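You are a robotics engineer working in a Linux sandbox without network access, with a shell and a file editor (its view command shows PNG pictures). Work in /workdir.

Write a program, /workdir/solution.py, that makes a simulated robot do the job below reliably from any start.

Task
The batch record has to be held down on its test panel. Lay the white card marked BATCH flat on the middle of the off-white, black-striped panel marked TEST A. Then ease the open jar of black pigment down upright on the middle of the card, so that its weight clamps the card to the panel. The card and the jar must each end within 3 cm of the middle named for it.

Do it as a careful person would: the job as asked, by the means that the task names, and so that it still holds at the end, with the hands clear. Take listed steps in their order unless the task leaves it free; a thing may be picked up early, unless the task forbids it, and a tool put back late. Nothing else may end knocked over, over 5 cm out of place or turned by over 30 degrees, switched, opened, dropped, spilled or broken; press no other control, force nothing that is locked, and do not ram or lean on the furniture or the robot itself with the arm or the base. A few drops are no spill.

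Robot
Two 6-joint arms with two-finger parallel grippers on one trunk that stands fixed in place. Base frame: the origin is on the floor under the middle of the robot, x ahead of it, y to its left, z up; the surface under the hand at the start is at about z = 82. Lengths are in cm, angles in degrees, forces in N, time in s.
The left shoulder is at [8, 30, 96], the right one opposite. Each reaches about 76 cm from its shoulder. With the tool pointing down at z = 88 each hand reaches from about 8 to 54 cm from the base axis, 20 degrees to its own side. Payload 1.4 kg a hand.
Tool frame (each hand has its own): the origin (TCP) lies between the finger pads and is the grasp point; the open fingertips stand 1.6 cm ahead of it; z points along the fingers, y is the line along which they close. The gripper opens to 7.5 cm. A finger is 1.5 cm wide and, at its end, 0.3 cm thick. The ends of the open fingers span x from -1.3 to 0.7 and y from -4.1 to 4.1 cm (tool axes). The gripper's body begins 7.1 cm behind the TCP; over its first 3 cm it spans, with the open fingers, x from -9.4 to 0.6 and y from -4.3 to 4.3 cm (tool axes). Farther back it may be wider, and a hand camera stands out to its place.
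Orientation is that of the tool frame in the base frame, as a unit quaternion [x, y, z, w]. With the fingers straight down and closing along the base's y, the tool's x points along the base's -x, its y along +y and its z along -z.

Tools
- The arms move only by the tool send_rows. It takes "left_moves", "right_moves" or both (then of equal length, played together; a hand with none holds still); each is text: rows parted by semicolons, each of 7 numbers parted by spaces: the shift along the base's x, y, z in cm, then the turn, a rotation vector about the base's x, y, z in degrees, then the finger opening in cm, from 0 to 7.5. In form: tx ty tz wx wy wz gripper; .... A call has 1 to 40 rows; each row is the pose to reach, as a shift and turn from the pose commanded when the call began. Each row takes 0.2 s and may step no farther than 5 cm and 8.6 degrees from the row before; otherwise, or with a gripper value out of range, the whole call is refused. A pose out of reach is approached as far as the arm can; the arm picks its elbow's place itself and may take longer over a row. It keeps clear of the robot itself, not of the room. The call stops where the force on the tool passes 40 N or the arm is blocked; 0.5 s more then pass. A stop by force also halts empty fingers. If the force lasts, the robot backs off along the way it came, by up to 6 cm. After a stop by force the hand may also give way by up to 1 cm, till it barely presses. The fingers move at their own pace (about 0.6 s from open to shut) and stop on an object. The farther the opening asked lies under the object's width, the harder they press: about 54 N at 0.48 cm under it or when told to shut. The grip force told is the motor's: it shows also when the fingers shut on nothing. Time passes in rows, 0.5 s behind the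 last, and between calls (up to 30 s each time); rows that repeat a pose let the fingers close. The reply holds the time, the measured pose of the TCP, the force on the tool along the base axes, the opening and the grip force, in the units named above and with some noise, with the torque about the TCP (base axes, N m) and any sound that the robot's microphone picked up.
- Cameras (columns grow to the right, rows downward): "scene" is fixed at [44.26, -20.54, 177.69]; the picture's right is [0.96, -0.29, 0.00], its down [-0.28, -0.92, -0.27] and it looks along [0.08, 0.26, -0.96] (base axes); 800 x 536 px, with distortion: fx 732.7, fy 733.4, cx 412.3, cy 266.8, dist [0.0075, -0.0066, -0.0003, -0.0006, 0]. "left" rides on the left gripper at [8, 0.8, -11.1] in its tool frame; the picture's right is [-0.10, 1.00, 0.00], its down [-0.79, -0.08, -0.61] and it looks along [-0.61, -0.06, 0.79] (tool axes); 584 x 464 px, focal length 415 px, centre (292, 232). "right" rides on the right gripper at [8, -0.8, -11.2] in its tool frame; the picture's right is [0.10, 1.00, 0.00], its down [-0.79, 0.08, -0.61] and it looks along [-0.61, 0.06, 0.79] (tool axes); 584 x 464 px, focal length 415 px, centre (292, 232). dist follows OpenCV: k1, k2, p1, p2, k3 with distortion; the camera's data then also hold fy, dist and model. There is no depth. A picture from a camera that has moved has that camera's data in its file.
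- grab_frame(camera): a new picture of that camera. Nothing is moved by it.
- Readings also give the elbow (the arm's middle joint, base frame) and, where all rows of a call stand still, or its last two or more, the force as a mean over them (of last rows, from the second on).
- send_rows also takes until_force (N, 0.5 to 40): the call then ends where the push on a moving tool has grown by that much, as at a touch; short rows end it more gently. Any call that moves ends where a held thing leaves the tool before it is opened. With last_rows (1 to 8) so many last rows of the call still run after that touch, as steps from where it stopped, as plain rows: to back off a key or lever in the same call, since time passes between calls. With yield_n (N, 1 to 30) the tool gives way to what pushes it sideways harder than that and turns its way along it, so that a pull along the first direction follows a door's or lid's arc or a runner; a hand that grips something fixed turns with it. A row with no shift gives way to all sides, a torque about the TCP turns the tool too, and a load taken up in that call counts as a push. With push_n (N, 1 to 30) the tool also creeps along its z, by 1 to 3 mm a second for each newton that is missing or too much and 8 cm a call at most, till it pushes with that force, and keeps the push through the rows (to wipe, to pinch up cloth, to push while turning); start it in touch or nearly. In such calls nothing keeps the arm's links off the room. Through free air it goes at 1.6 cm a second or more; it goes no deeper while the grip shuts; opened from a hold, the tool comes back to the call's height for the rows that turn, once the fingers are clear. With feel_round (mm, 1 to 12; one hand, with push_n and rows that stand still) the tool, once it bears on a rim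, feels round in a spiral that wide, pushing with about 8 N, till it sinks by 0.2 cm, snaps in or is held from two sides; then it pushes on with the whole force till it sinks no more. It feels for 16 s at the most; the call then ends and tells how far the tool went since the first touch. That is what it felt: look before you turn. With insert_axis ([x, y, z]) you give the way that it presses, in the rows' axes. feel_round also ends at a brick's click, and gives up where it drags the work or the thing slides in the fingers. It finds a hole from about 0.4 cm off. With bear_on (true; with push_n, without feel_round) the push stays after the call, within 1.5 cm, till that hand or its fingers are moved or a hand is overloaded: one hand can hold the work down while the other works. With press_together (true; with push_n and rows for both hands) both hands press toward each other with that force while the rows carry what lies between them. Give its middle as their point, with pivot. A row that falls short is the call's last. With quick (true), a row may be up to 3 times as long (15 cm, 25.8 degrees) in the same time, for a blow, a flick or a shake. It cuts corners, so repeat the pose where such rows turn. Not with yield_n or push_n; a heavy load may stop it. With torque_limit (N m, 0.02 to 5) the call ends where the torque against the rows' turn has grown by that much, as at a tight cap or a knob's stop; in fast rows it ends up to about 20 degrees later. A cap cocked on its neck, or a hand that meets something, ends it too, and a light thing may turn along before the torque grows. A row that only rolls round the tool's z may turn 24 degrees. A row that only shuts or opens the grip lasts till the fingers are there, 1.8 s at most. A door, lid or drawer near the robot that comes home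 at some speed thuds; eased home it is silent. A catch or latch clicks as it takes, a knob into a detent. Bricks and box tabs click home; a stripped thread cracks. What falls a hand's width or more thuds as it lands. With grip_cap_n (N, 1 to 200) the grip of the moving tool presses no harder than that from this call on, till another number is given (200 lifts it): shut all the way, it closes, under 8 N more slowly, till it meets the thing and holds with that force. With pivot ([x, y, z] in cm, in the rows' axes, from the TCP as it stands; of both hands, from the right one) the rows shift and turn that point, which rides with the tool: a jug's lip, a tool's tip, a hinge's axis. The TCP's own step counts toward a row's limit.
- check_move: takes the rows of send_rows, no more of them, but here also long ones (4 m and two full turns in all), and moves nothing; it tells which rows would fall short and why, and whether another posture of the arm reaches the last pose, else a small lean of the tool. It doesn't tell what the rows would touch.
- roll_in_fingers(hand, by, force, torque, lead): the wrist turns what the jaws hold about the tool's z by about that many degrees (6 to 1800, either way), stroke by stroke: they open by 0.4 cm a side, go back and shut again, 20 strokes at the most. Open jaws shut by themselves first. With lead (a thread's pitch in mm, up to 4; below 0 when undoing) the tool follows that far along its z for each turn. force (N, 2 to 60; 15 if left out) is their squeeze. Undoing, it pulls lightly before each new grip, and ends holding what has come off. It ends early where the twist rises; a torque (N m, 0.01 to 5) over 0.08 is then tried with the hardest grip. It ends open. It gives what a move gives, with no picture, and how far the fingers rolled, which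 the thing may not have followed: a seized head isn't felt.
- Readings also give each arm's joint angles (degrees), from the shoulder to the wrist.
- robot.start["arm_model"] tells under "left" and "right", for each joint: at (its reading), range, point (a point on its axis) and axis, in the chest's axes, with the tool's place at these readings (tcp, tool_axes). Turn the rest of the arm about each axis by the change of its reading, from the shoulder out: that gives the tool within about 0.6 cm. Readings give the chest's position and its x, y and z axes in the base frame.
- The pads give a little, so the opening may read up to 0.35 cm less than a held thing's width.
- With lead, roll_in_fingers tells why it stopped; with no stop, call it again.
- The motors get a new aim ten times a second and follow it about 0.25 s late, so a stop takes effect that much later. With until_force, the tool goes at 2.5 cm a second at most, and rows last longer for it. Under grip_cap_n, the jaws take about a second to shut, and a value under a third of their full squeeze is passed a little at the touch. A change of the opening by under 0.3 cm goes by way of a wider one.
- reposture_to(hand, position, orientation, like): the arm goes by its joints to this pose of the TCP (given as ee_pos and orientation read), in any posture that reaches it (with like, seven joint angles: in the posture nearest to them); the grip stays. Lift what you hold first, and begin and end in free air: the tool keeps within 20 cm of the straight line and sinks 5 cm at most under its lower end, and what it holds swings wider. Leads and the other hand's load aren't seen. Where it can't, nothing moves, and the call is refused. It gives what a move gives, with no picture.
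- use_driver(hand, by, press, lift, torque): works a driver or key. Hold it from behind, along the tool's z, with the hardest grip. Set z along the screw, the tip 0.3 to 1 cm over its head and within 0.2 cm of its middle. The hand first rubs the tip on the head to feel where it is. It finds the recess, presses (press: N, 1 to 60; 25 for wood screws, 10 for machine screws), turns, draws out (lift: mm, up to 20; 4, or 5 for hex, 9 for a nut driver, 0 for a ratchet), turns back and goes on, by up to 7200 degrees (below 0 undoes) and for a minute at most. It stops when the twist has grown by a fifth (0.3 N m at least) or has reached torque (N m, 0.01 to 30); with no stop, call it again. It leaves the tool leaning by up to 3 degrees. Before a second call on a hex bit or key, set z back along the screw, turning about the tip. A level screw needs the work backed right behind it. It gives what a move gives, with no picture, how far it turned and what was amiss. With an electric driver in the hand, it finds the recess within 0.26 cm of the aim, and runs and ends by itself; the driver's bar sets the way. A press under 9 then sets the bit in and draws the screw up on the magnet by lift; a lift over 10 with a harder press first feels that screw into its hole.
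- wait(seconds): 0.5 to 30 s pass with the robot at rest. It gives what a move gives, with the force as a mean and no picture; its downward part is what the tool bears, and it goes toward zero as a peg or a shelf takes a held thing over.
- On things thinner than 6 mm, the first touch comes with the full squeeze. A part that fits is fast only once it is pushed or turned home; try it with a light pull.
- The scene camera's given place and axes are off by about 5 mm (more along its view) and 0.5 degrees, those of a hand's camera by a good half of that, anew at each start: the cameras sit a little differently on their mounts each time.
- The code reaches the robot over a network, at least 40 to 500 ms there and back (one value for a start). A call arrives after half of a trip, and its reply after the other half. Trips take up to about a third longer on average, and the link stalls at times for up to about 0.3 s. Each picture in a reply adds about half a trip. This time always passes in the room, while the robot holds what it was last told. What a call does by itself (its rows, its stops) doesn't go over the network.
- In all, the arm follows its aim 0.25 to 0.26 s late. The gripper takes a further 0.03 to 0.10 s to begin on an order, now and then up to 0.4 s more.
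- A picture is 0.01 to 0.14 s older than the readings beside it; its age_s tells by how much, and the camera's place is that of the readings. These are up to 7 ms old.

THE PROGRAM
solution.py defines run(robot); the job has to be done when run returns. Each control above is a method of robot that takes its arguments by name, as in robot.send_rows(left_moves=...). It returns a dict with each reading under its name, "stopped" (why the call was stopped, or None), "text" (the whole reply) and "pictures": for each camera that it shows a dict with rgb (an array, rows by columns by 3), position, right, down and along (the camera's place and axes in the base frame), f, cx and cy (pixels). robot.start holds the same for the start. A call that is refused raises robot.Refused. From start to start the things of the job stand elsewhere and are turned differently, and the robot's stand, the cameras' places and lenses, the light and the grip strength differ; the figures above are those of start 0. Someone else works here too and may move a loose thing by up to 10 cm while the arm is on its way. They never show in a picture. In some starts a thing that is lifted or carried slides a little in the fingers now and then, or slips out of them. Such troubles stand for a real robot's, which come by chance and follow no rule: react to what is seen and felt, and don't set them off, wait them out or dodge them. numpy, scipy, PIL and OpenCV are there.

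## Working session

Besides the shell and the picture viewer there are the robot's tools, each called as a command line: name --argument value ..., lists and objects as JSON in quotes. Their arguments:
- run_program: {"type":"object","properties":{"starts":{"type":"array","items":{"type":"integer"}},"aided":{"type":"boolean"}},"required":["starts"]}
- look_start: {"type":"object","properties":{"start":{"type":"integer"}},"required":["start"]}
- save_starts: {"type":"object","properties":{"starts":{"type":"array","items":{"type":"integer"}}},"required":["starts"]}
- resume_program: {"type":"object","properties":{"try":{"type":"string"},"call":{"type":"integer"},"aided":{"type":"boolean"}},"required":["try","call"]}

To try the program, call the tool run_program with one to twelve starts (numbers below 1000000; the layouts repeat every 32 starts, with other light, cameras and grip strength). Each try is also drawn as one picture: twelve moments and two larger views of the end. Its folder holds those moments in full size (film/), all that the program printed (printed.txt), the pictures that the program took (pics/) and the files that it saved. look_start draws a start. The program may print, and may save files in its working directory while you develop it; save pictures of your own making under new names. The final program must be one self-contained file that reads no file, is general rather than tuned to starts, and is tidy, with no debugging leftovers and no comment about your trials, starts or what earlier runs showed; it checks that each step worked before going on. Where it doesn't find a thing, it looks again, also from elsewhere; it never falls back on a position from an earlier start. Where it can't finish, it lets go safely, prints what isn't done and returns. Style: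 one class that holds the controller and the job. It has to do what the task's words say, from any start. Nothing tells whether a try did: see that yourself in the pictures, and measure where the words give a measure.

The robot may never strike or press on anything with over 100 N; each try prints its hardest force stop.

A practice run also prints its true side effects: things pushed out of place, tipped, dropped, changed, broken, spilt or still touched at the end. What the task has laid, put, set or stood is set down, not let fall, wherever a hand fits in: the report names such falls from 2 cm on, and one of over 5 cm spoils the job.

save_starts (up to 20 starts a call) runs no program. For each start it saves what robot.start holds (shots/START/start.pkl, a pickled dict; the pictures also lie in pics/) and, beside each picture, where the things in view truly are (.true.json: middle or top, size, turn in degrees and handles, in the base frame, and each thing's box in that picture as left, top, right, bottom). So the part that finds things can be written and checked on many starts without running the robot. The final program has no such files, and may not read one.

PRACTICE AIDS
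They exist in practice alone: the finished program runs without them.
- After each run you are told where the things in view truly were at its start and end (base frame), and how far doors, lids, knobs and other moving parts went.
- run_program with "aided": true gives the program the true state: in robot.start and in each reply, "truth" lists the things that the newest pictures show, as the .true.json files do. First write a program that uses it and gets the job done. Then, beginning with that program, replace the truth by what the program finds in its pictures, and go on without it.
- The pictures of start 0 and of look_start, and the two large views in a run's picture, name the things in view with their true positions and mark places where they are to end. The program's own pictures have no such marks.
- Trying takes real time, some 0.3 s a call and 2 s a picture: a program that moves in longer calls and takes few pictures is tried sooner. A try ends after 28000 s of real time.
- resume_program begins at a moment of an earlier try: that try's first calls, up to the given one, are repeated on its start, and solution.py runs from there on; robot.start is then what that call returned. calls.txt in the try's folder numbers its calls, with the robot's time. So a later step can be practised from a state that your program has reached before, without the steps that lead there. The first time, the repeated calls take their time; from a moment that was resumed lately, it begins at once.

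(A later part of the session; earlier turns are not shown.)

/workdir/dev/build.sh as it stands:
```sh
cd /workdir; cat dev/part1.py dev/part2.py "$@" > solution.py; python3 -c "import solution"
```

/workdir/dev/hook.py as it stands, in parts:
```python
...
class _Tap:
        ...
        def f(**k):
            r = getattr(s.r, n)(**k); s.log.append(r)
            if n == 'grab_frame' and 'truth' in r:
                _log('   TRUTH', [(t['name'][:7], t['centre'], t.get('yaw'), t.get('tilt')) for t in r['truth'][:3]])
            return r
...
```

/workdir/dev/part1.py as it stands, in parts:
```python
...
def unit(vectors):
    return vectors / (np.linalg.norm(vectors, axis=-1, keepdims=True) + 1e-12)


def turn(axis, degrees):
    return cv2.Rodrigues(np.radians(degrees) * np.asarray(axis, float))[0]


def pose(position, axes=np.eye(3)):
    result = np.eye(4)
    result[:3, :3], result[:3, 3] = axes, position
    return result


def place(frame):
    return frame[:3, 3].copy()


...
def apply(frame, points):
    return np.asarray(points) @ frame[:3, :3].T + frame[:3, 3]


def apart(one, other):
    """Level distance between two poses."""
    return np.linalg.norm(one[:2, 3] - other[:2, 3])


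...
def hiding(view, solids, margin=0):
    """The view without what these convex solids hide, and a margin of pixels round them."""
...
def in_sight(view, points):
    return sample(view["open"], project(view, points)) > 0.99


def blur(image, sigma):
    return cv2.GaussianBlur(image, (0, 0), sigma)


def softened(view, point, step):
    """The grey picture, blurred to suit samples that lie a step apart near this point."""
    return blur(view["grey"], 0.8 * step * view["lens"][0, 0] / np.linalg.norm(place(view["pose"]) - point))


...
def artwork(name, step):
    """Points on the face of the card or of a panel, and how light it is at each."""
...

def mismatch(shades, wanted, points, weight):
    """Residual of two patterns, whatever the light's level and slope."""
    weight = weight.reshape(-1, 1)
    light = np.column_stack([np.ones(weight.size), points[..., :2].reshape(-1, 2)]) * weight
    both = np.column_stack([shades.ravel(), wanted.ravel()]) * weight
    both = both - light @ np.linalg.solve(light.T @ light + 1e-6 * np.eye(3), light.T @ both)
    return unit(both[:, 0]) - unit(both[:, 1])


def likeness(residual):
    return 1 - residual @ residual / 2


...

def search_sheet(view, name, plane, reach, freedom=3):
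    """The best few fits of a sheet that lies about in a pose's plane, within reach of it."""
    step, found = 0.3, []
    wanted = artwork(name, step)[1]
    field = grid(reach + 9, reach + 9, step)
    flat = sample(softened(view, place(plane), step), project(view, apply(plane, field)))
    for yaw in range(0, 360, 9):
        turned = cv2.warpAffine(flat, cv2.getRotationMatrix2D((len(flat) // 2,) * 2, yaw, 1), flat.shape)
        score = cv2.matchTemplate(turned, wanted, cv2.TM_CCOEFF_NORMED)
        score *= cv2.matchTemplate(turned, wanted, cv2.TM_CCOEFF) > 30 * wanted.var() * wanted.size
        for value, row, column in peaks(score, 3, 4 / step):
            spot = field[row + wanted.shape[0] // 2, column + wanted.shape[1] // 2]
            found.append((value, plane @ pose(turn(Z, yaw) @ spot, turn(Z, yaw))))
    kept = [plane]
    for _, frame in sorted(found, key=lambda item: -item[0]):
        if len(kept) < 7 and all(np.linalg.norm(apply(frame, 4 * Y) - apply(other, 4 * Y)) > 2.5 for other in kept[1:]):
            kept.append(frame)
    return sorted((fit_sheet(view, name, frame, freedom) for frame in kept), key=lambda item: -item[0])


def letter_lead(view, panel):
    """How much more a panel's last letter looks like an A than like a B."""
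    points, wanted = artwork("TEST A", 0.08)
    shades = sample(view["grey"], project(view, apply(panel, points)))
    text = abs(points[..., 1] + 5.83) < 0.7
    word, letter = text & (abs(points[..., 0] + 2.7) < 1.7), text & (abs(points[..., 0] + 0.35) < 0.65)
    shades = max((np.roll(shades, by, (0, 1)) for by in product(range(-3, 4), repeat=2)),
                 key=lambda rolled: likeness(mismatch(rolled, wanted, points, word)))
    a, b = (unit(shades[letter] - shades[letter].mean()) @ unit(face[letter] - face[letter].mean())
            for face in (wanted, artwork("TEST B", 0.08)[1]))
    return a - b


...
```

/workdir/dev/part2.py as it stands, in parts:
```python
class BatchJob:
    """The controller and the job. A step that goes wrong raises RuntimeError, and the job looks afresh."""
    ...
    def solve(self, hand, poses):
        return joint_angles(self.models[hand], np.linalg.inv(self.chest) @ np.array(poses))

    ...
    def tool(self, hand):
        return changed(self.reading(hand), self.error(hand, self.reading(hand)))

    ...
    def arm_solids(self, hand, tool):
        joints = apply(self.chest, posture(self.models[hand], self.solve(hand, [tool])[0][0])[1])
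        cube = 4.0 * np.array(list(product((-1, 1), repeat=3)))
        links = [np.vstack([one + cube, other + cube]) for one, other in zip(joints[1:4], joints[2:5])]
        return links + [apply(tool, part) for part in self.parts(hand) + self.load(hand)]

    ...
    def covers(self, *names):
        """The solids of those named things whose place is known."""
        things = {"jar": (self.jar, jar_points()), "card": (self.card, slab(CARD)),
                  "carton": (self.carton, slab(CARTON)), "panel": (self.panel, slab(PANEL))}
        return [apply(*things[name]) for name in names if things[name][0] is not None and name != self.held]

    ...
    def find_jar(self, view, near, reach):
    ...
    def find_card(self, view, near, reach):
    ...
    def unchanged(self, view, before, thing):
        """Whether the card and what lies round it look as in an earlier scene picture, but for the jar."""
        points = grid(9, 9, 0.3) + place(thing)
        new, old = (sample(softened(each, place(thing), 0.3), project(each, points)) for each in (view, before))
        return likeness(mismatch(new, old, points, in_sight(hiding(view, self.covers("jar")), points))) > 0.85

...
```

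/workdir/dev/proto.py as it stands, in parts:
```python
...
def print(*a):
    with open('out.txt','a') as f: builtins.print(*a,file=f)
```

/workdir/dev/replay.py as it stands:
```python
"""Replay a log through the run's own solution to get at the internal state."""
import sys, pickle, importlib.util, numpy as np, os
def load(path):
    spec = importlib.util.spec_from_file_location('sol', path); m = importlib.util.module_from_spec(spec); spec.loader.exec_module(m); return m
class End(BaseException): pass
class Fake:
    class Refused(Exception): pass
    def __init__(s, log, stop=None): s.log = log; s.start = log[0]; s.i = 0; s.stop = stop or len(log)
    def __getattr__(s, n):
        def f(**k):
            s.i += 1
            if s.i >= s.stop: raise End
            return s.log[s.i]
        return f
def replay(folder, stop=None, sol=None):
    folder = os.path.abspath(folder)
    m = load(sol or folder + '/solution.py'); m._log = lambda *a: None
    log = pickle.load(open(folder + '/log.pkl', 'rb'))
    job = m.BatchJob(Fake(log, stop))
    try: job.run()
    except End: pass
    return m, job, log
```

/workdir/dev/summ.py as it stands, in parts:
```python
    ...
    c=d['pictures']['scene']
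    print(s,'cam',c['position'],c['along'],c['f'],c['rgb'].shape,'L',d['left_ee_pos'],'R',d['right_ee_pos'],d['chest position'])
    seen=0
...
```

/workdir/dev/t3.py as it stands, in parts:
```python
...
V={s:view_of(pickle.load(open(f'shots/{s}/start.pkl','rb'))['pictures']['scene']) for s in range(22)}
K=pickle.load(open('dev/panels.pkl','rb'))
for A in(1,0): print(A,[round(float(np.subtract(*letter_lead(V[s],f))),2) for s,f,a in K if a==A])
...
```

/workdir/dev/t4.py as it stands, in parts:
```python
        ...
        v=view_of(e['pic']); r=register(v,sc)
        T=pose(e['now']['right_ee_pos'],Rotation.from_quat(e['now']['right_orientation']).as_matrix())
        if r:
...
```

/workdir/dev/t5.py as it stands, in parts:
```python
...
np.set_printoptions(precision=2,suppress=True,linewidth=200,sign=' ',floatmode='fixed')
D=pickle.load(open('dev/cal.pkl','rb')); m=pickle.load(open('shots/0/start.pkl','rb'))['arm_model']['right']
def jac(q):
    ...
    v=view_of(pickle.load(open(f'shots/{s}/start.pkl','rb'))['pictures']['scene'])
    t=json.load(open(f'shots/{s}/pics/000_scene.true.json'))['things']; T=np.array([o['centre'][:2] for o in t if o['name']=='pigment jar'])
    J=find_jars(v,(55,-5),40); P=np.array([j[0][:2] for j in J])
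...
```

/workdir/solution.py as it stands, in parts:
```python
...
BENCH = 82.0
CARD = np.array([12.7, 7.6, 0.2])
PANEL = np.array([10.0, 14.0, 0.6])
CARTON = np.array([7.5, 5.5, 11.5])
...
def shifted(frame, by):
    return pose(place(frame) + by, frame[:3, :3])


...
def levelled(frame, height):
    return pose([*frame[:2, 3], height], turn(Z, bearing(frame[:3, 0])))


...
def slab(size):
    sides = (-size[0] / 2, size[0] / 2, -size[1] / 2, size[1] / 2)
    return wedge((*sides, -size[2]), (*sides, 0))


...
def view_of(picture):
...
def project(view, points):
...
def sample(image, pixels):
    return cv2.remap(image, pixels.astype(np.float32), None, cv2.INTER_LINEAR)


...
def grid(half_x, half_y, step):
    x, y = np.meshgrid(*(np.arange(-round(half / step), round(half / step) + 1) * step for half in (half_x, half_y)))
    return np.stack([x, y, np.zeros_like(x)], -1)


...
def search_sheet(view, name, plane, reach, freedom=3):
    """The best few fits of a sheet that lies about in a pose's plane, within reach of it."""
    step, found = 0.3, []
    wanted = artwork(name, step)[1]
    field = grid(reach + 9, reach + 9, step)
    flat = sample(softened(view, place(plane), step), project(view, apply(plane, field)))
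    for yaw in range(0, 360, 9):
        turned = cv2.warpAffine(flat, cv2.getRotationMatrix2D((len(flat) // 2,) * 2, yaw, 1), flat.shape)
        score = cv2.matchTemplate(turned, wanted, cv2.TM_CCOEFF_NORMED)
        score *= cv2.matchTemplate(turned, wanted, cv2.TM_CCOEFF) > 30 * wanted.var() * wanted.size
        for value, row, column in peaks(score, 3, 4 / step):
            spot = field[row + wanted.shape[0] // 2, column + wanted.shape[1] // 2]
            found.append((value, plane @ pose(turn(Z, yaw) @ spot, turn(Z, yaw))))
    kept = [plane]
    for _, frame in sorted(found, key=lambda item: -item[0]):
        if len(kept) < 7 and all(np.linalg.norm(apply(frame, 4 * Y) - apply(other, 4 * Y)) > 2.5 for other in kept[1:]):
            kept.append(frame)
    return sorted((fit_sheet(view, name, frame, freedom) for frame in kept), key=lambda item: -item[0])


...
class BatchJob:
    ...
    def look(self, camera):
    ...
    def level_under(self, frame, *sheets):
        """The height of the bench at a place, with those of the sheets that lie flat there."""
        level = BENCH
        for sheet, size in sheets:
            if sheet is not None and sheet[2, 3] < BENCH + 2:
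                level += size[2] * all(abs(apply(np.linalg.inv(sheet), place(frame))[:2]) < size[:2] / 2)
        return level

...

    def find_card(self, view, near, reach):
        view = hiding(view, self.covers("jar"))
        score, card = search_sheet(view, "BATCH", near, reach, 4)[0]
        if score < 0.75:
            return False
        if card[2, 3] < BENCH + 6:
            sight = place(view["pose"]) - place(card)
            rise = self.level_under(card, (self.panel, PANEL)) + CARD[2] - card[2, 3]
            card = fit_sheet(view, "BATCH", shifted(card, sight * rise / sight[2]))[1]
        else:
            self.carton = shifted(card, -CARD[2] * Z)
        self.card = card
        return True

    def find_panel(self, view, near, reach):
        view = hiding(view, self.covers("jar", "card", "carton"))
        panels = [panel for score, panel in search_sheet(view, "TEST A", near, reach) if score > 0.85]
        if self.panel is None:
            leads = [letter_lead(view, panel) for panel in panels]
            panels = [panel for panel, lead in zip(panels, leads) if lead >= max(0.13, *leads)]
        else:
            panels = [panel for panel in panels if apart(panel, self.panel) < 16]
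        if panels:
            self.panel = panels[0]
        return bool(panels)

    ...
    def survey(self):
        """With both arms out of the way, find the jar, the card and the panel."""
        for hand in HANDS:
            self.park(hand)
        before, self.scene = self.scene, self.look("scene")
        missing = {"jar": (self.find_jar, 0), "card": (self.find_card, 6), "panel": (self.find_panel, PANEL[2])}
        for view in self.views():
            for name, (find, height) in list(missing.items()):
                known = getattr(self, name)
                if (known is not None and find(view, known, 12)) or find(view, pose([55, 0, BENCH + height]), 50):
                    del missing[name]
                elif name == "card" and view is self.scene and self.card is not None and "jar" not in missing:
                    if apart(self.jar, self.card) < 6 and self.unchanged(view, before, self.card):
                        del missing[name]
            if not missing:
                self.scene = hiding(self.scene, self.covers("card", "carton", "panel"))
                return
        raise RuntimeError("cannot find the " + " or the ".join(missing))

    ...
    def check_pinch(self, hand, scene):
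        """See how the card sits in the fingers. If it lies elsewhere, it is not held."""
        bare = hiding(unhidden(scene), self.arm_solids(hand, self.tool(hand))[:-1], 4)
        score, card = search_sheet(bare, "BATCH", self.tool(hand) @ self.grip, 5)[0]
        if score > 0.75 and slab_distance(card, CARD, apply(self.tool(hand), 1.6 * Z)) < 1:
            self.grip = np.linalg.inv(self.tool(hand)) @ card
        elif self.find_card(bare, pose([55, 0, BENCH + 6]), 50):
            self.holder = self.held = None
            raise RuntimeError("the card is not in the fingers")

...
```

View /workdir/dev/v.jpg

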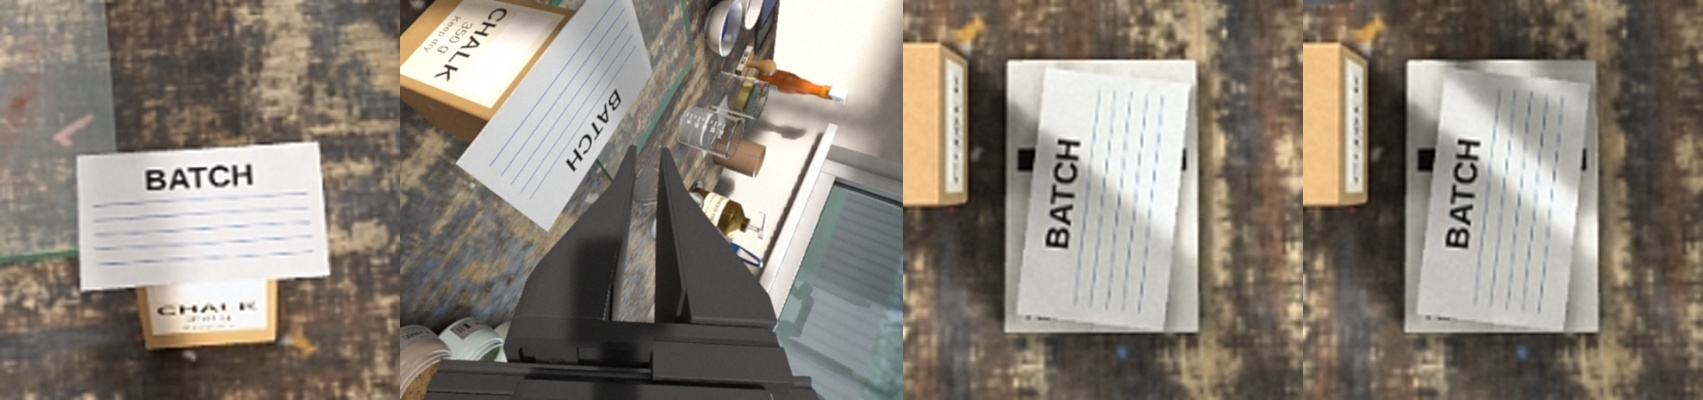

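save_starts --starts '[320,321,322,323,324,325,326,327,328,329,330,331,332,333,334,335,336,337,338,339]'

```text
shots/320: start.pkl, pics/000_scene.true.json, pics/000_right.true.json, pics/000_left.true.json
shots/321: start.pkl, pics/000_scene.true.json, pics/000_right.true.json, pics/000_left.true.json
shots/322: start.pkl, pics/000_scene.true.json, pics/000_right.true.json, pics/000_left.true.json
shots/323: start.pkl, pics/000_scene.true.json, pics/000_right.true.json, pics/000_left.true.json
shots/324: start.pkl, pics/000_scene.true.json, pics/000_right.true.json, pics/000_left.true.json
shots/325: start.pkl, pics/000_scene.true.json, pics/000_right.true.json, pics/000_left.true.json
shots/326: start.pkl, pics/000_scene.true.json, pics/000_right.true.json, pics/000_left.true.json
shots/327: start.pkl, pics/000_scene.true.json, pics/000_right.true.json, pics/000_left.true.json
shots/328: start.pkl, pics/000_scene.true.json, pics/000_right.true.json, pics/000_left.true.json
shots/329: start.pkl, pics/000_scene.true.json, pics/000_right.true.json, pics/000_left.true.json
shots/330: start.pkl, pics/000_scene.true.json, pics/000_right.true.json, pics/000_left.true.json
shots/331: start.pkl, pics/000_scene.true.json, pics/000_right.true.json, pics/000_left.true.json
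shots/332: start.pkl, pics/000_scene.true.json, pics/000_right.true.json, pics/000_left.true.json
shots/333: start.pkl, pics/000_scene.true.json, pics/000_right.true.json, pics/000_left.true.json
shots/334: start.pkl, pics/000_scene.true.json, pics/000_right.true.json, pics/000_left.true.json
shots/335: start.pkl, pics/000_scene.true.json, pics/000_right.true.json, pics/000_left.true.json
shots/336: start.pkl, pics/000_scene.true.json, pics/000_right.true.json, pics/000_left.true.json
shots/337: start.pkl, pics/000_scene.true.json, pics/000_right.true.json, pics/000_left.true.json
shots/338: start.pkl, pics/000_scene.true.json, pics/000_right.true.json, pics/000_left.true.json
shots/339: start.pkl, pics/000_scene.true.json, pics/000_right.true.json, pics/000_left.true.json
```

save_starts --starts '[640,643,644,645,646,647,648,649,650,651,652,653,654,655,656,657,658,659,660,661]'

```text
shots/640: start.pkl, pics/000_scene.true.json, pics/000_right.true.json, pics/000_left.true.json
shots/643: start.pkl, pics/000_scene.true.json, pics/000_right.true.json, pics/000_left.true.json
shots/644: start.pkl, pics/000_scene.true.json, pics/000_right.true.json, pics/000_left.true.json
shots/645: start.pkl, pics/000_scene.true.json, pics/000_right.true.json, pics/000_left.true.json
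shots/646: start.pkl, pics/000_scene.true.json, pics/000_right.true.json, pics/000_left.true.json
shots/647: start.pkl, pics/000_scene.true.json, pics/000_right.true.json, pics/000_left.true.json
shots/648: start.pkl, pics/000_scene.true.json, pics/000_right.true.json, pics/000_left.true.json
shots/649: start.pkl, pics/000_scene.true.json, pics/000_right.true.json, pics/000_left.true.json
shots/650: start.pkl, pics/000_scene.true.json, pics/000_right.true.json, pics/000_left.true.json
shots/651: start.pkl, pics/000_scene.true.json, pics/000_right.true.json, pics/000_left.true.json
shots/652: start.pkl, pics/000_scene.true.json, pics/000_right.true.json, pics/000_left.true.json
shots/653: start.pkl, pics/000_scene.true.json, pics/000_right.true.json, pics/000_left.true.json
shots/654: start.pkl, pics/000_scene.true.json, pics/000_right.true.json, pics/000_left.true.json
shots/655: start.pkl, pics/000_scene.true.json, pics/000_right.true.json, pics/000_left.true.json
shots/656: start.pkl, pics/000_scene.true.json, pics/000_right.true.json, pics/000_left.true.json
shots/657: start.pkl, pics/000_scene.true.json, pics/000_right.true.json, pics/000_left.true.json
shots/658: start.pkl, pics/000_scene.true.json, pics/000_right.true.json, pics/000_left.true.json
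shots/659: start.pkl, pics/000_scene.true.json, pics/000_right.true.json, pics/000_left.true.json
shots/660: start.pkl, pics/000_scene.true.json, pics/000_right.true.json, pics/000_left.true.json
shots/661: start.pkl, pics/000_scene.true.json, pics/000_right.true.json, pics/000_left.true.json
```

save_starts --starts '[960,963,964,967,968,971,973,975,977,981,992,995,996,999,1000,1003,1005,1007,1009,1013]'

```text
shots/960: start.pkl, pics/000_scene.true.json, pics/000_right.true.json, pics/000_left.true.json
shots/963: start.pkl, pics/000_scene.true.json, pics/000_right.true.json, pics/000_left.true.json
shots/964: start.pkl, pics/000_scene.true.json, pics/000_right.true.json, pics/000_left.true.json
shots/967: start.pkl, pics/000_scene.true.json, pics/000_right.true.json, pics/000_left.true.json
shots/968: start.pkl, pics/000_scene.true.json, pics/000_right.true.json, pics/000_left.true.json
shots/971: start.pkl, pics/000_scene.true.json, pics/000_right.true.json, pics/000_left.true.json
shots/973: start.pkl, pics/000_scene.true.json, pics/000_right.true.json, pics/000_left.true.json
shots/975: start.pkl, pics/000_scene.true.json, pics/000_right.true.json, pics/000_left.true.json
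shots/977: start.pkl, pics/000_scene.true.json, pics/000_right.true.json, pics/000_left.true.json
shots/981: start.pkl, pics/000_scene.true.json, pics/000_right.true.json, pics/000_left.true.json
shots/992: start.pkl, pics/000_scene.true.json, pics/000_right.true.json, pics/000_left.true.json
shots/995: start.pkl, pics/000_scene.true.json, pics/000_right.true.json, pics/000_left.true.json
shots/996: start.pkl, pics/000_scene.true.json, pics/000_right.true.json, pics/000_left.true.json
shots/999: start.pkl, pics/000_scene.true.json, pics/000_right.true.json, pics/000_left.true.json
shots/1000: start.pkl, pics/000_scene.true.json, pics/000_right.true.json, pics/000_left.true.json
shots/1003: start.pkl, pics/000_scene.true.json, pics/000_right.true.json, pics/000_left.true.json
shots/1005: start.pkl, pics/000_scene.true.json, pics/000_right.true.json, pics/000_left.true.json
shots/1007: start.pkl, pics/000_scene.true.json, pics/000_right.true.json, pics/000_left.true.json
shots/1009: start.pkl, pics/000_scene.true.json, pics/000_right.true.json, pics/000_left.true.json
shots/1013: start.pkl, pics/000_scene.true.json, pics/000_right.true.json, pics/000_left.true.json
```

```bash
cd /workdir && nproc && python3 -c "
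import json; t=json.load(open('shots/320/pics/000_scene.true.json')); print(type(t), str(t)[:600])"
cat > dev/t.py <<'EOF'
from replay import *
import cv2, glob, json
m = load('solution.py')
ims = []; seen = []
for d in sorted(glob.glob('shots/*'), key=lambda s: int(s[6:])):
    st = pickle.load(open(d + '/start.pkl', 'rb')); v = m.view_of(st['pictures']['scene'])
    t = json.load(open(d + '/pics/000_scene.true.json')); t = t['things'] if isinstance(t, dict) else t
    c = np.array(t[0]['centre'])
    g = m.grid(20, 25, 0.4) + [c[0]-3, c[1]-12, 85]
    im = m.sample(v['rgb'], m.project(v, g)).astype(np.uint8)[::-1, :, ::-1].copy()
    cv2.putText(im, d[6:], (0,12), 0, 0.4, (0,255,0)); ims.append(im)
while len(ims) % 14: ims.append(ims[0]*0)
cv2.imwrite('dev/v.jpg', np.vstack([np.hstack(ims[i:i+14]) for i in range(0, len(ims), 14)]))
EOF
python3 dev/t.py
```

```text
2
<class 'dict'> {'time_s': 0.0, 'things': [{'name': 'batch board', 'centre': [58.0, 7.0, 93.6], 'size': [12.7, 7.6, 0.2], 'yaw': -90.0, 'tilt': 0, 'foot_top_z': [93.5, 93.7], 'box': [494, 197, 592, 311]}, {'name': 'test panel', 'centre': [51.8, -11.4, 82.3], 'size': [10.0, 14.0, 0.6], 'yaw': -17.0, 'tilt': 0, 'foot_top_z': [82.0, 82.6], 'box': [368, 303, 490, 425]}, {'name': 'pigment jar', 'centre': [65.1, -15.2, 84.3], 'size': [5.5, 5.5, 4.7], 'yaw': -35.0, 'tilt': 0, 'foot_top_z': [82.0, 86.7], 'box': [481, 416, 525, 459]}, {'name': 'pigment jar', 'centre': [66.0, -23.7, 84.3], 'size': [5.5, 5.5, 4.7], 'yaw
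```

View /workdir/dev/v.jpg

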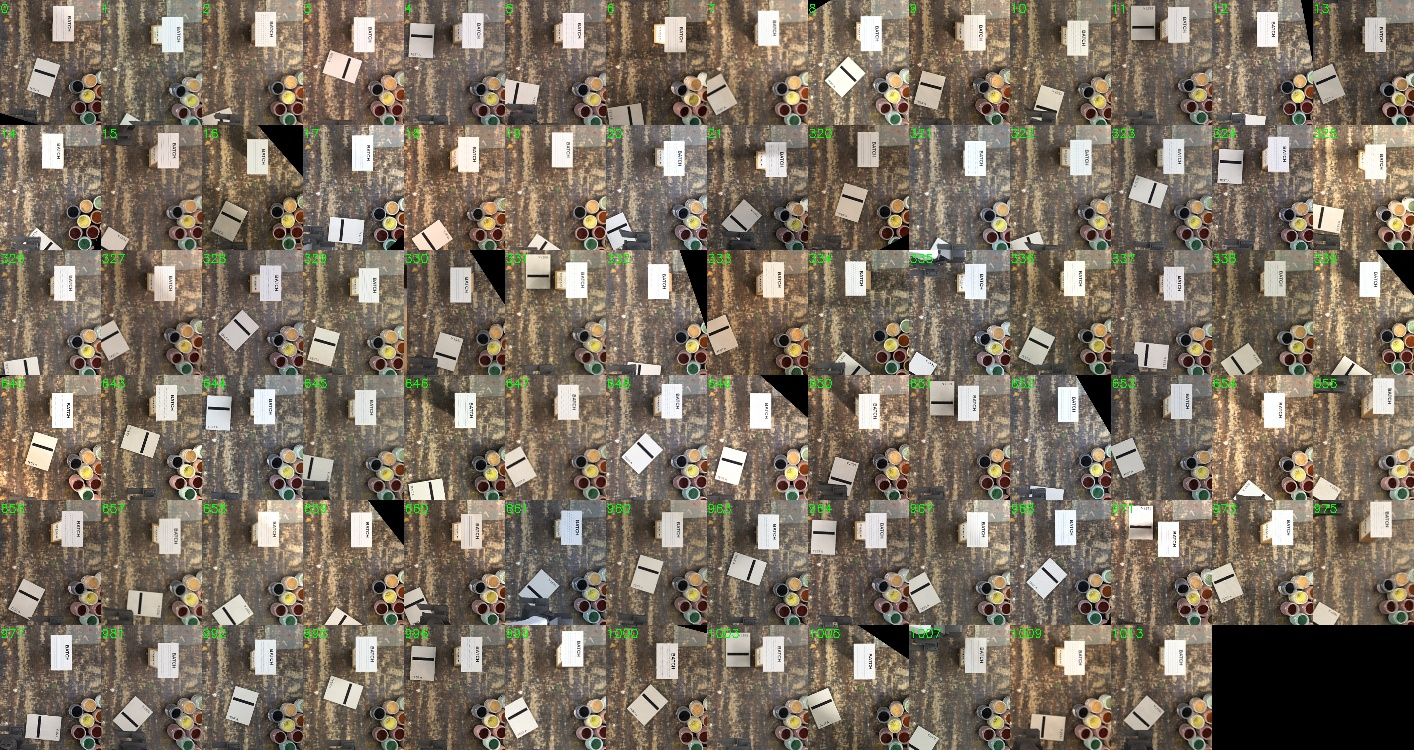

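```bash
cd /workdir && cat > dev/edit.py <<'EOF'
def rep(s, a, b):
    assert s.count(a) >= 1, a
    return s.replace(a, b)
def between(s, a, b, new):
    i = s.index(a); j = s.index(b, i) if b else len(s)
    return s[:i] + new + s[j:]
def read(): return open('/workdir/dev/part1.py').read(), open('/workdir/dev/part2.py').read()
def write(p1, p2): open('/workdir/dev/part1.py','w').write(p1); open('/workdir/dev/part2.py','w').write(p2)
EOF
cp solution.py dev/old.py; cd dev && python3 - <<'EOF'
from edit import *
p1, p2 = read()
p1 = between(p1, 'def mismatch(', 'def search_sheet(', '''def detail(shades, weight, sigma):
    """A pattern without the slow changes that light and shadow make, as a vector of unit length."""
    weight = weight.astype(np.float32)
    level = blur(shades * weight, sigma) / (blur(weight, sigma) + 1e-6)
    return unit((weight * (shades / (level + 1e-3) - 1)).ravel())


def fit_sheet(view, name, guess, freedom=3):
    """A sheet's likeness and refined pose. Freedom 3 keeps its plane, 4 frees its height, 6 its tilt too."""
    def moved(change):
        x, y, yaw, z, roll, pitch = np.pad(change, (0, 6 - freedom))
        return guess @ pose([x, y, z], turn([roll, pitch, yaw], 10))

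    def seen(change):
        return detail(sample(grey, project(view, apply(moved(change), points))), weight, sigma)

    sigma = 4 if name == "BATCH" else 8
    for step in (0.3, 0.15):
        points, face = artwork(name, step)
        grey, weight = softened(view, place(guess), step), in_sight(view, apply(guess, points))
        if weight[face < 0.8].mean() < 0.45:
            return 0.0, guess
        wanted, total = detail(face, weight, sigma), np.zeros(freedom)
        for _ in range(15):
            slopes = np.array([seen(total + d) - seen(total - d) for d in 0.05 * np.eye(freedom)]) * 10
            update = np.linalg.solve(slopes @ slopes.T + 1e-4 * np.eye(freedom), slopes @ (wanted - seen(total)))
            total += update / max(1, abs(update).max())
            if abs(update).max() < 0.01:
                break
        score, guess = seen(total) @ wanted, moved(total)
    return score, guess


''')
p1 = rep(p1, 'likeness(mismatch(rolled, wanted, points, word))', 'detail(rolled, word, 8) @ detail(wanted, word, 8)')
p2 = rep(p2, '''        return likeness(mismatch(new, old, points, in_sight(hiding(view, self.covers("jar")), points))) > 0.85''',
'''        weight = in_sight(hiding(view, self.covers("jar"), 4), points)
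        return detail(new, weight, 4) @ detail(old, weight, 4) > 0.85''')
write(p1, p2)
EOF
cd ..; sh dev/build.sh dev/hook.py
cat > dev/tvis.py <<'EOF'
from replay import *
import cv2, glob, json
from multiprocessing import Pool
cv2.setNumThreads(1)
m = load(sys.argv[1]); m._log = lambda *a: None
def one(d):
    st = pickle.load(open(d + '/start.pkl', 'rb')); job = m.BatchJob(Fake([st]))
    v = m.hiding(job.scene, [s for h in m.HANDS for s in job.arm_solids(h, job.tool(h))], 8)
    T = json.load(open(d + '/pics/000_scene.true.json'))['things']
    get = lambda n, f=lambda t: True: next((m.pose([*t['centre'][:2], t['foot_top_z'][1]], m.turn(m.Z, t['yaw'])) for t in T if t['name'] == n and f(t)), None)
    card, A, jar = get('batch board'), get('test panel', lambda t: t['centre'][1] < 40), get('pigment jar')
    r = dict(n=int(d[6:]))
    cs = m.search_sheet(v, 'BATCH', m.pose([55,0,88]), 50, 4)
    r['c_true'] = max([s for s, p in cs if m.apart(p, card) < 4], default=0); r['c_false'] = max([s for s, p in cs if m.apart(p, card) >= 4], default=0); r['c_z'] = cs[0][1][2,3] - 93.7
    job.find_card(v, m.pose([55,0,88]), 50); r['c_err'] = m.apart(job.card, card) if job.card is not None else 99
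    job.find_jar(v, m.pose([55,0,82]), 50); r['j_err'] = m.apart(job.jar, jar) if job.jar is not None else 99
    tj = np.array([t['centre'] for t in T if t['name'] == 'pigment jar'])[1:]
    near = tj[np.linalg.norm(tj[:, :2] - jar[:2, 3], axis=1) < 9.5]
    r['nb_err'] = max([np.linalg.norm(job.other_jars[:, :2] - q[:2], axis=1).min(initial=99) for q in near], default=0)
    r['ghosts'] = sum(q[0] < jar[0,3] - 3 or (q[1] > jar[1,3] + 10 and q[0] < jar[0,3] + 5) for q in job.other_jars)
    v2 = m.hiding(v, job.covers('jar', 'card', 'carton'))
    ps = m.search_sheet(v2, 'TEST A', m.pose([55,0,82.6]), 50)
    B = m.pose(m.place(card) + [10.5, 50, -11.1], m.turn(m.Z, -94))
    same = lambda p, q: q is not None and np.linalg.norm(m.apply(p, 4*m.Y) - m.apply(q, 4*m.Y)) < 3
    for name, P in (('A', A), ('B', B)):
        if P is not None and m.in_sight(v2, m.apply(P, m.grid(5,7,1))).mean() > 0.9:
            ok = [(s, p) for s, p in ps if same(p, P)]
            r['p_' + name] = ok[0][0] if ok else 0
            if ok: r['lead_' + name] = m.letter_lead(v2, ok[0][1])
    r['p_false'] = max([s for s, p in ps if not same(p, A) and not same(p, B)], default=0)
    r['p_far'] = max([s for s, p in ps if A is not None and m.apart(p, A) > 9 and m.apart(p, B) > 9], default=0)
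    return r
R = Pool(2).map(one, sorted(glob.glob('shots/*')))
for k in ('c_true','c_false','c_z','c_err','j_err','nb_err','ghosts','p_A','p_B','p_false','p_far','lead_A','lead_B'):
    x = sorted((r[k], r['n']) for r in R if k in r); f = lambda z: ' '.join(f"{a:.2f}({n})" for a, n in z)
    print(k.ljust(8), len(x), f(x[:4]), f'.. {x[len(x)//2][0]:.2f} ..', f(x[-4:]))
EOF
time OMP_NUM_THREADS=1 python3 dev/tvis.py dev/old.py; OMP_NUM_THREADS=1 python3 dev/tvis.py solution.py
```

```text
c_true   82 0.00(327) 0.88(21) 0.94(6) 0.96(967) .. 0.98 .. 0.99(1) 0.99(11) 0.99(995) 0.99(5)
c_false  82 0.41(651) 0.41(650) 0.42(14) 0.44(992) .. 0.53 .. 0.64(15) 0.67(967) 0.67(975) 0.72(11)
c_z      82 -12.26(327) -3.68(21) -3.66(967) -3.29(337) .. -0.88 .. 0.36(1000) 0.39(1) 0.40(5) 0.85(657)
c_err    82 0.04(995) 0.08(2) 0.19(640) 0.20(1003) .. 0.78 .. 1.92(334) 2.05(967) 2.29(21) 99.00(327)
j_err    82 0.06(2) 0.20(640) 0.20(660) 0.25(659) .. 0.90 .. 1.96(329) 2.00(1) 2.03(10) 2.17(321)
nb_err   82 0.06(2) 0.25(981) 0.29(640) 0.31(338) .. 0.99 .. 2.07(329) 2.24(10) 2.27(321) 2.48(1)
ghosts   82 0.00(0) 0.00(1) 0.00(2) 0.00(3) .. 0.00 .. 0.00(1005) 0.00(1007) 0.00(1009) 0.00(1013)
p_A      51 0.88(971) 0.91(330) 0.95(331) 0.95(651) .. 0.98 .. 0.99(328) 0.99(329) 0.99(643) 0.99(15)
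p_B      28 0.00(7) 0.00(15) 0.00(18) 0.00(326) .. 0.00 .. 0.98(10) 0.98(5) 0.98(657) 0.99(661)
p_false  82 0.00(657) 0.05(1003) 0.46(20) 0.51(339) .. 0.75 .. 0.90(653) 0.91(323) 0.93(661) 0.93(963)
p_far    82 0.00(5) 0.00(325) 0.00(657) 0.00(981) .. 0.74 .. 0.90(653) 0.91(323) 0.93(661) 0.93(963)
lead_A   51 0.16(975) 0.16(329) 0.18(655) 0.18(328) .. 0.26 .. 0.33(1003) 0.34(330) 0.34(963) 0.35(323)
lead_B   12 -0.10(645) -0.10(325) -0.07(1013) -0.07(1009) .. -0.03 .. -0.01(661) 0.04(337) 0.06(5) 0.06(2)
c_true   82 0.00(327) 0.94(977) 0.94(15) 0.95(660) .. 0.97 .. 0.98(11) 0.98(995) 0.98(3) 0.98(5)
c_false  82 0.22(650) 0.26(325) 0.26(335) 0.26(657) .. 0.41 .. 0.53(321) 0.53(326) 0.53(654) 0.58(11)
c_z      82 -10.64(327) -3.20(329) -3.13(967) -3.09(337) .. -0.88 .. 0.35(1) 0.37(999) 0.42(5) 0.69(657)
c_err    82 0.04(995) 0.06(2) 0.18(17) 0.20(981) .. 0.78 .. 1.77(334) 1.80(967) 1.99(21) 99.00(327)
j_err    82 0.06(2) 0.20(640) 0.20(660) 0.25(659) .. 0.90 .. 1.96(329) 2.00(1) 2.03(10) 2.17(321)
nb_err   82 0.06(2) 0.25(981) 0.29(640) 0.31(338) .. 0.99 .. 2.07(329) 2.24(10) 2.27(321) 2.48(1)
ghosts   82 0.00(0) 0.00(1) 0.00(2) 0.00(3) .. 0.00 .. 0.00(1005) 0.00(1007) 0.00(1009) 0.00(1013)
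p_A      51 0.92(971) 0.92(330) 0.94(327) 0.95(13) .. 0.97 .. 0.98(643) 0.98(329) 0.98(15) 0.98(338)
p_B      28 0.00(7) 0.00(15) 0.00(18) 0.00(326) .. 0.00 .. 0.97(5) 0.97(657) 0.97(1013) 0.98(661)
p_false  82 0.02(657) 0.04(651) 0.09(339) 0.09(659) .. 0.68 .. 0.80(658) 0.82(1) 0.84(322) 0.87(6)
p_far    82 0.00(4) 0.02(657) 0.04(651) 0.05(333) .. 0.43 .. 0.80(658) 0.82(1) 0.84(322) 0.87(6)
lead_A   51 0.16(975) 0.18(655) 0.18(328) 0.18(7) .. 0.27 .. 0.34(963) 0.36(335) 0.36(644) 0.37(324)
lead_B   12 -0.10(645) -0.09(325) -0.06(1009) -0.06(1013) .. -0.03 .. 0.02(996) 0.04(337) 0.05(5) 0.07(2)
real	1m8.506s
user	2m4.024s
sys	0m2.720s
```

```bash
cd /workdir && cat > dev/t.py <<'EOF'
from replay import *
import cv2, glob, json
m = load('solution.py'); m._log = lambda *a: None
ims = []
for n, name in ((327,'BATCH'), (6,'TEST A'), (322,'TEST A'), (1,'TEST A'), (658,'TEST A'), (7, 'TEST A')):
    st = pickle.load(open(f'shots/{n}/start.pkl', 'rb')); job = m.BatchJob(Fake([st]))
    v = m.hiding(job.scene, [s for h in m.HANDS for s in job.arm_solids(h, job.tool(h))], 8)
    if name != 'BATCH':
        job.find_card(v, m.pose([55,0,88]), 50); v = m.hiding(v, job.covers('card', 'carton'))
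    im = (v['rgb'] * (0.6 + 0.4*v['open'][..., None])).astype(np.uint8)[..., ::-1].copy()
    for s, p in m.search_sheet(v, name, m.pose([55,0,88 if name == 'BATCH' else 82.6]), 50):
        h = cv2.convexHull(m.project(v, m.apply(p, m.slab(m.CARD if name == 'BATCH' else m.PANEL))).astype(np.int32))
        cv2.polylines(im, [h], True, (0,255,0), 2); cv2.putText(im, f"{s:.2f}", tuple(h[0,0]), 0, 0.8, (0,255,255), 2)
    ims.append(cv2.resize(im, (480, 322)))
cv2.imwrite('dev/v.jpg', np.vstack([np.hstack(ims[:3]), np.hstack(ims[3:])]))
P = pickle.load(open('dev/panels.pkl','rb')); print(type(P), str(P)[:200])
out = []
for d in glob.glob('shots/*'):
    T = json.load(open(d + '/pics/000_scene.true.json'))['things']
    v = m.view_of(pickle.load(open(d + '/start.pkl', 'rb'))['pictures']['scene'])
    for t in T[:3]:
        u, w = m.project(v, np.array(t['centre'])); out.append((int(min(u, w, 800-u, 536-w)), t['name'][:5], d[6:]))
print(sorted(out)[:12])
EOF
python3 dev/t.py
```

```text
<class 'list'> [(0, array([[  0.95,   0.3 ,   0.  ,  52.4 ],
       [ -0.3 ,   0.95,   0.  , -10.75],
       [  0.  ,   0.  ,   1.  ,  82.6 ],
       [  0.  ,   0.  ,   0.  ,   1.  ]]), np.True_), (2, array([[-0.07,
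[(72, 'batch', '652'), (73, 'batch', '339'), (75, 'batch', '16'), (75, 'batch', '659'), (87, 'batch', '649'), (87, 'pigme', '332'), (88, 'batch', '1005'), (93, 'pigme', '14'), (94, 'pigme', '12'), (96, 'batch', '330'), (97, 'pigme', '17'), (97, 'pigme', '320')]
```

View /workdir/dev/v.jpg

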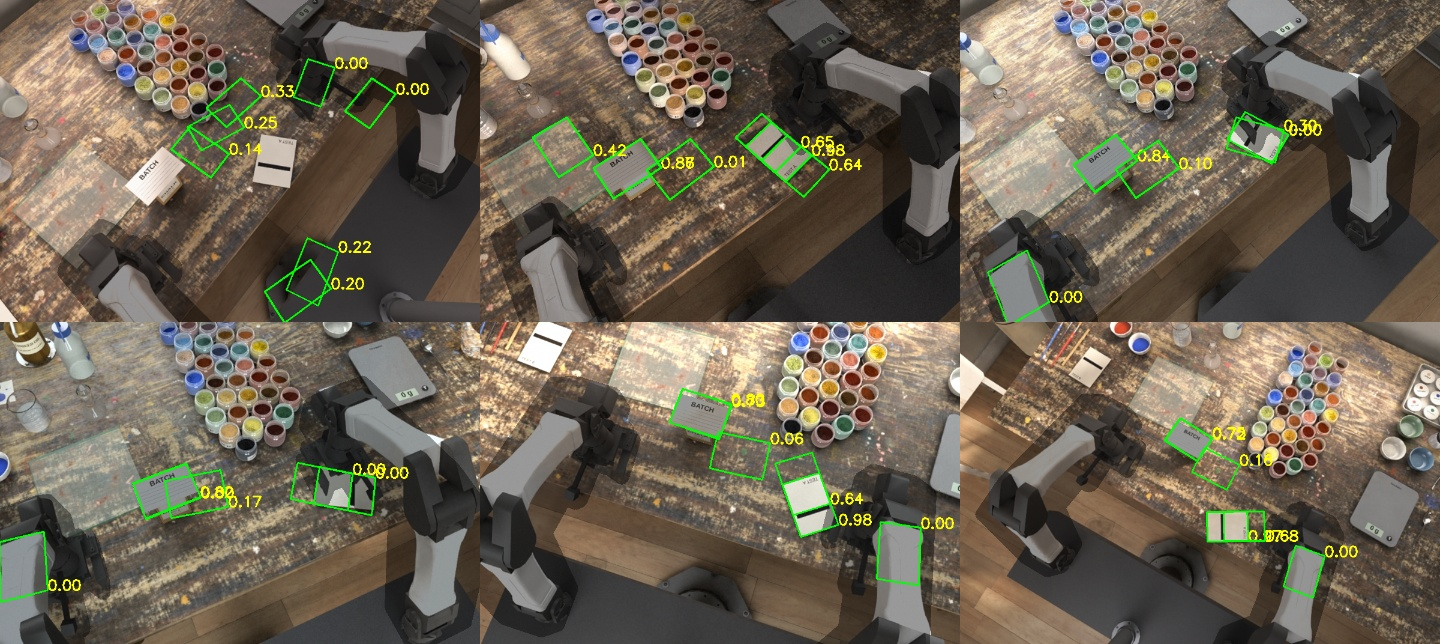

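```bash
cd /workdir/dev && python3 - <<'EOF'
from edit import *
p1, p2 = read()
p1 = rep(p1, '''        if weight[face < 0.8].mean() < 0.45:
''', '''        if weight[face < 0.8].mean() < 0.45 or weight[face > 0.8].mean() < 0.08:
''')
p1 = rep(p1, '''    wanted = artwork(name, step)[1]
    field = grid(reach + 9, reach + 9, step)
    flat = sample(softened(view, place(plane), step), project(view, apply(plane, field)))
    for yaw in range(0, 360, 9):
''', '''    wanted = artwork(name, step)[1]
    if name == "BATCH":
        wanted = wanted[1:-1, 2:-2]
    field = grid(reach + 9, reach + 9, step)
    flat = sample(softened(view, place(plane), step), project(view, apply(plane, field)))
    flat[~in_sight(view, apply(plane, field))] = np.median(view["grey"])
    for yaw in range(0, 360, 8):
''')
p1 = rep(p1, '''    """A sheet's likeness and refined pose. Freedom 3 keeps its plane, 4 frees its height, 6 its tilt too."""
    def moved(change):
        x, y, yaw, z, roll, pitch = np.pad(change, (0, 6 - freedom))
        return guess @ pose([x, y, z], turn([roll, pitch, yaw], 10))
''', '''    """A sheet's likeness and refined pose. Freedom 3 keeps it in its plane, 4 frees its height too."""
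    def moved(change):
        x, y, yaw, z = np.pad(change, (0, 4 - freedom))
        return guess @ pose([x, y, z], turn(Z, 10 * yaw))
''')
p2 = between(p2, '    def find_card(', '    def find_panel(', '''    def find_card(self, view, near, reach):
        """The card lies on its carton or flat on the bench or the panel; the size of its print tells which."""
        view = hiding(view, self.covers("jar"), 3)
        high, low = BENCH + CARTON[2] + CARD[2], BENCH + PANEL[2]
        score, card = max((search_sheet(view, "BATCH", levelled(near, height), reach, 4)[0] for height in (high, low)),
                          key=lambda fit: fit[0])
        if score < 0.72:
            return False
        sight, on_carton = place(view["pose"]) - place(card), card[2, 3] > BENCH + 5
        if not on_carton or np.linalg.norm(sight) > 45:
            height = high if on_carton else self.level_under(card, (self.panel, PANEL)) + CARD[2]
            card = fit_sheet(view, "BATCH", shifted(card, sight * (height - card[2, 3]) / sight[2]))[1]
        if on_carton:
            self.carton = shifted(card, -CARD[2] * Z)
        self.card = card
        return True

''')
p2 = rep(p2, 'self.covers("jar", "card", "carton"))', 'self.covers("jar", "card", "carton"), 2)')
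p2 = rep(p2, 'if score > 0.85]', 'if score > 0.8]')
p2 = rep(p2, 'search_sheet(view, "TEST A", near, reach)', 'search_sheet(view, "TEST A", plane, reach)')
p2 = rep(p2, '''        panels = [panel for score''', '''        plane = levelled(near, BENCH + PANEL[2])
        panels = [panel for score''')
p2 = rep(p2, '''{"jar": (self.find_jar, 0), "card": (self.find_card, 6), "panel": (self.find_panel, PANEL[2])}''', '''{"jar": self.find_jar, "card": self.find_card, "panel": self.find_panel}''')
p2 = rep(p2, 'for name, (find, height) in', 'for name, find in')
p2 = rep(p2, 'pose([55, 0, BENCH + height])', 'WORK')
p2 = rep(p2, 'pose([55, 0, BENCH + 6])', 'WORK')
p2 = 'WORK = pose([55, 0, BENCH])  # The middle of the part of the bench that the arms reach.\n\n\n' + p2
write(p1, p2)
EOF
cd ..; sh dev/build.sh dev/hook.py; sed -i "s/m.pose(\[55,0,88\]), 50, 4)/m.pose([55,0,93.7]), 50, 4)/; s/job.covers('jar', 'card', 'carton'))/job.covers('jar', 'card', 'carton'), 2)/; s/'nb_err','ghosts',//; s/'p_B',//" dev/tvis.py; OMP_NUM_THREADS=1 python3 dev/tvis.py solution.py
cat > dev/tstack.py <<'EOF'
# surveys of finished runs: bare, card laid, jar stood
from replay import *
import cv2, glob
from multiprocessing import Pool
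cv2.setNumThreads(1)
m = load('solution.py'); m._log = lambda *a: None
def one(f):
    log = pickle.load(open(f, 'rb')); now = log[0]; S = []
    for r in log[1:]:
        if 'left_ee_pos' in r: now = r
        elif 'scene' in r['pictures'] and abs(now['left_ee_pos'][1]) > 53 and abs(now['right_ee_pos'][1]) > 53: S.append((now, r))
    if 'Done' not in open(f.replace('log.pkl', 'printed.txt')).read(): return ''
    job = m.BatchJob(Fake(log)); out = f[5:-8].ljust(14); before = None
    for now, r in S[:3]:
        job.now = now; job.robot = Fake([None, r]); v = job.look('scene')
        job.find_jar(v, m.WORK, 50)
        if job.card is not None and m.apart(job.jar, job.card) < 4:
            pts = m.grid(9, 9, 0.3) + m.place(job.card)
            new, old = (m.sample(m.softened(e, m.place(job.card), 0.3), m.project(e, pts)) for e in (v, before))
            w = m.in_sight(m.hiding(v, job.covers('jar'), 4), pts)
            out += f" same {m.detail(new, w, 4) @ m.detail(old, w, 4):.2f} cardfit {m.search_sheet(m.hiding(v, job.covers('jar'), 3), 'BATCH', job.card, 12, 4)[0][0]:.2f}"
        else:
            job.find_card(v, m.WORK, 50); out += f" card {m.fit_sheet(v, 'BATCH', job.card)[0]:.2f}"
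        job.find_panel(v, m.WORK if job.panel is None else job.panel, 50 if job.panel is None else 12)
        s = m.search_sheet(m.hiding(v, job.covers('jar','card','carton'), 2), 'TEST A', job.panel, 12)
        out += f" panel {s[0][0]:.2f}/{max([a for a, p in s if m.apart(p, job.panel) > 1], default=0):.2f} |"; before = v
    return out
print('\n'.join(filter(None, Pool(2).map(one, sorted(sum([glob.glob(f'runs/{p}*/log.pkl') for p in sys.argv[1:]], []))))))
EOF
OMP_NUM_THREADS=1 python3 dev/tstack.py 008 009 010
```

```text
c_true   82 0.00(327) 0.03(21) 0.93(660) 0.95(654) .. 0.97 .. 0.98(648) 0.98(995) 0.98(3) 0.98(5)
c_false  82 0.18(21) 0.22(1005) 0.26(320) 0.27(6) .. 0.40 .. 0.54(967) 0.54(975) 0.54(5) 0.58(11)
c_z      82 -14.21(21) -2.32(332) -2.17(339) -1.99(323) .. -0.72 .. 0.47(5) 0.70(660) 0.72(657) 4.75(327)
c_err    82 0.10(995) 0.14(332) 0.16(640) 0.20(17) .. 0.74 .. 1.71(334) 1.72(329) 99.00(21) 99.00(327)
j_err    82 0.06(2) 0.20(640) 0.20(660) 0.25(659) .. 0.90 .. 1.96(329) 2.00(1) 2.03(10) 2.17(321)
p_A      51 0.92(971) 0.92(330) 0.94(327) 0.95(13) .. 0.97 .. 0.98(643) 0.98(329) 0.98(15) 0.98(338)
p_false  82 0.42(654) 0.42(1) 0.42(2) 0.42(12) .. 0.68 .. 0.74(977) 0.75(5) 0.75(336) 0.76(656)
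p_far    82 -0.03(645) 0.00(8) 0.00(646) 0.01(657) .. 0.42 .. 0.53(321) 0.56(338) 0.60(1003) 0.60(658)
lead_A   51 0.16(975) 0.18(655) 0.18(7) 0.18(328) .. 0.27 .. 0.34(963) 0.36(335) 0.36(644) 0.37(324)
lead_B   16 -0.12(996) -0.11(651) -0.10(645) -0.09(325) .. -0.04 .. 0.03(336) 0.04(337) 0.05(5) 0.07(964)
008_start0     card 0.97 panel 0.97/0.71 | card 0.95 panel 0.95/0.27 | same 0.99 cardfit 0.40 panel 0.95/0.27 |
008_start1     card 0.98 panel 0.96/0.65 | card 0.97 panel 0.91/0.31 | same 0.99 cardfit 0.38 panel 0.87/0.30 |
008_start2     card 0.96 panel 0.95/0.72 | card 0.95 panel 0.88/0.25 | same 0.99 cardfit 0.17 panel 0.87/0.26 |
008_start3     card 0.97 panel 0.97/0.71 | card 0.97 panel 0.91/0.28 | same 0.99 cardfit 0.43 panel 0.90/0.28 |
008_start5     card 0.98 panel 0.97/0.68 | card 0.98 panel 0.93/0.29 | same 0.99 cardfit 0.25 panel 0.93/0.29 |
009_start10    card 0.97 panel 0.98/0.68 | card 0.96 panel 0.94/0.21 | same 0.99 cardfit 0.38 panel 0.94/0.23 |
009_start12    card 0.96 panel 0.95/0.67 | card 0.96 panel 0.87/0.24 | same 0.99 cardfit 0.26 panel 0.87/0.24 |
009_start13    card 0.94 panel 0.95/0.69 | card 0.95 panel 0.90/0.28 | same 0.99 cardfit 0.36 panel 0.89/0.28 |
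009_start14    card 0.95 panel 0.96/0.59 | card 0.96 panel 0.94/0.23 | same 1.00 cardfit 0.28 panel 0.93/0.24 |
009_start15    card 0.95 panel 0.98/0.67 | card 0.97 panel 0.95/0.26 | same 0.99 cardfit 0.35 panel 0.95/0.26 |
009_start16    card 0.96 panel 0.96/0.72 | card 0.97 panel 0.93/0.38 | same 0.99 cardfit 0.34 panel 0.93/0.37 |
009_start7     card 0.96 panel 0.97/0.66 | card 0.95 panel 0.39/0.39 | same 0.99 cardfit 0.43 panel 0.39/0.39 |
009_start8     card 0.95 panel 0.96/0.71 | card 0.95 panel 0.95/0.29 | same 0.99 cardfit 0.30 panel 0.94/0.27 |
009_start9     card 0.97 panel 0.97/0.71 | card 0.96 panel 0.93/0.29 | same 0.99 cardfit 0.30 panel 0.29/0.29 |
010_start17    card 0.97 panel 0.97/0.68 | card 0.97 panel 0.95/0.30 | same 0.99 cardfit 0.16 panel 0.94/0.30 |
010_start18    card 0.93 panel 0.94/0.61 | card 0.95 panel 0.88/0.28 | same 0.99 cardfit 0.26 panel 0.87/0.28 |
010_start19    card 0.97 panel 0.97/0.69 | card 0.96 panel 0.94/0.21 | same 1.00 cardfit 0.39 panel 0.94/0.21 |
010_start20    card 0.96 panel 0.96/0.68 | card 0.97 panel 0.90/0.31 | same 0.99 cardfit 0.35 panel 0.90/0.32 |
010_start3204  card 0.96 panel 0.96/0.73 | card 0.96 panel 0.89/0.30 | same 0.99 cardfit 0.48 panel 0.89/0.30 |
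010_start3206  card 0.96 panel 0.95/0.67 | card 0.96 panel 0.88/0.36 | same 0.99 cardfit 0.35 panel 0.88/0.36 |
```

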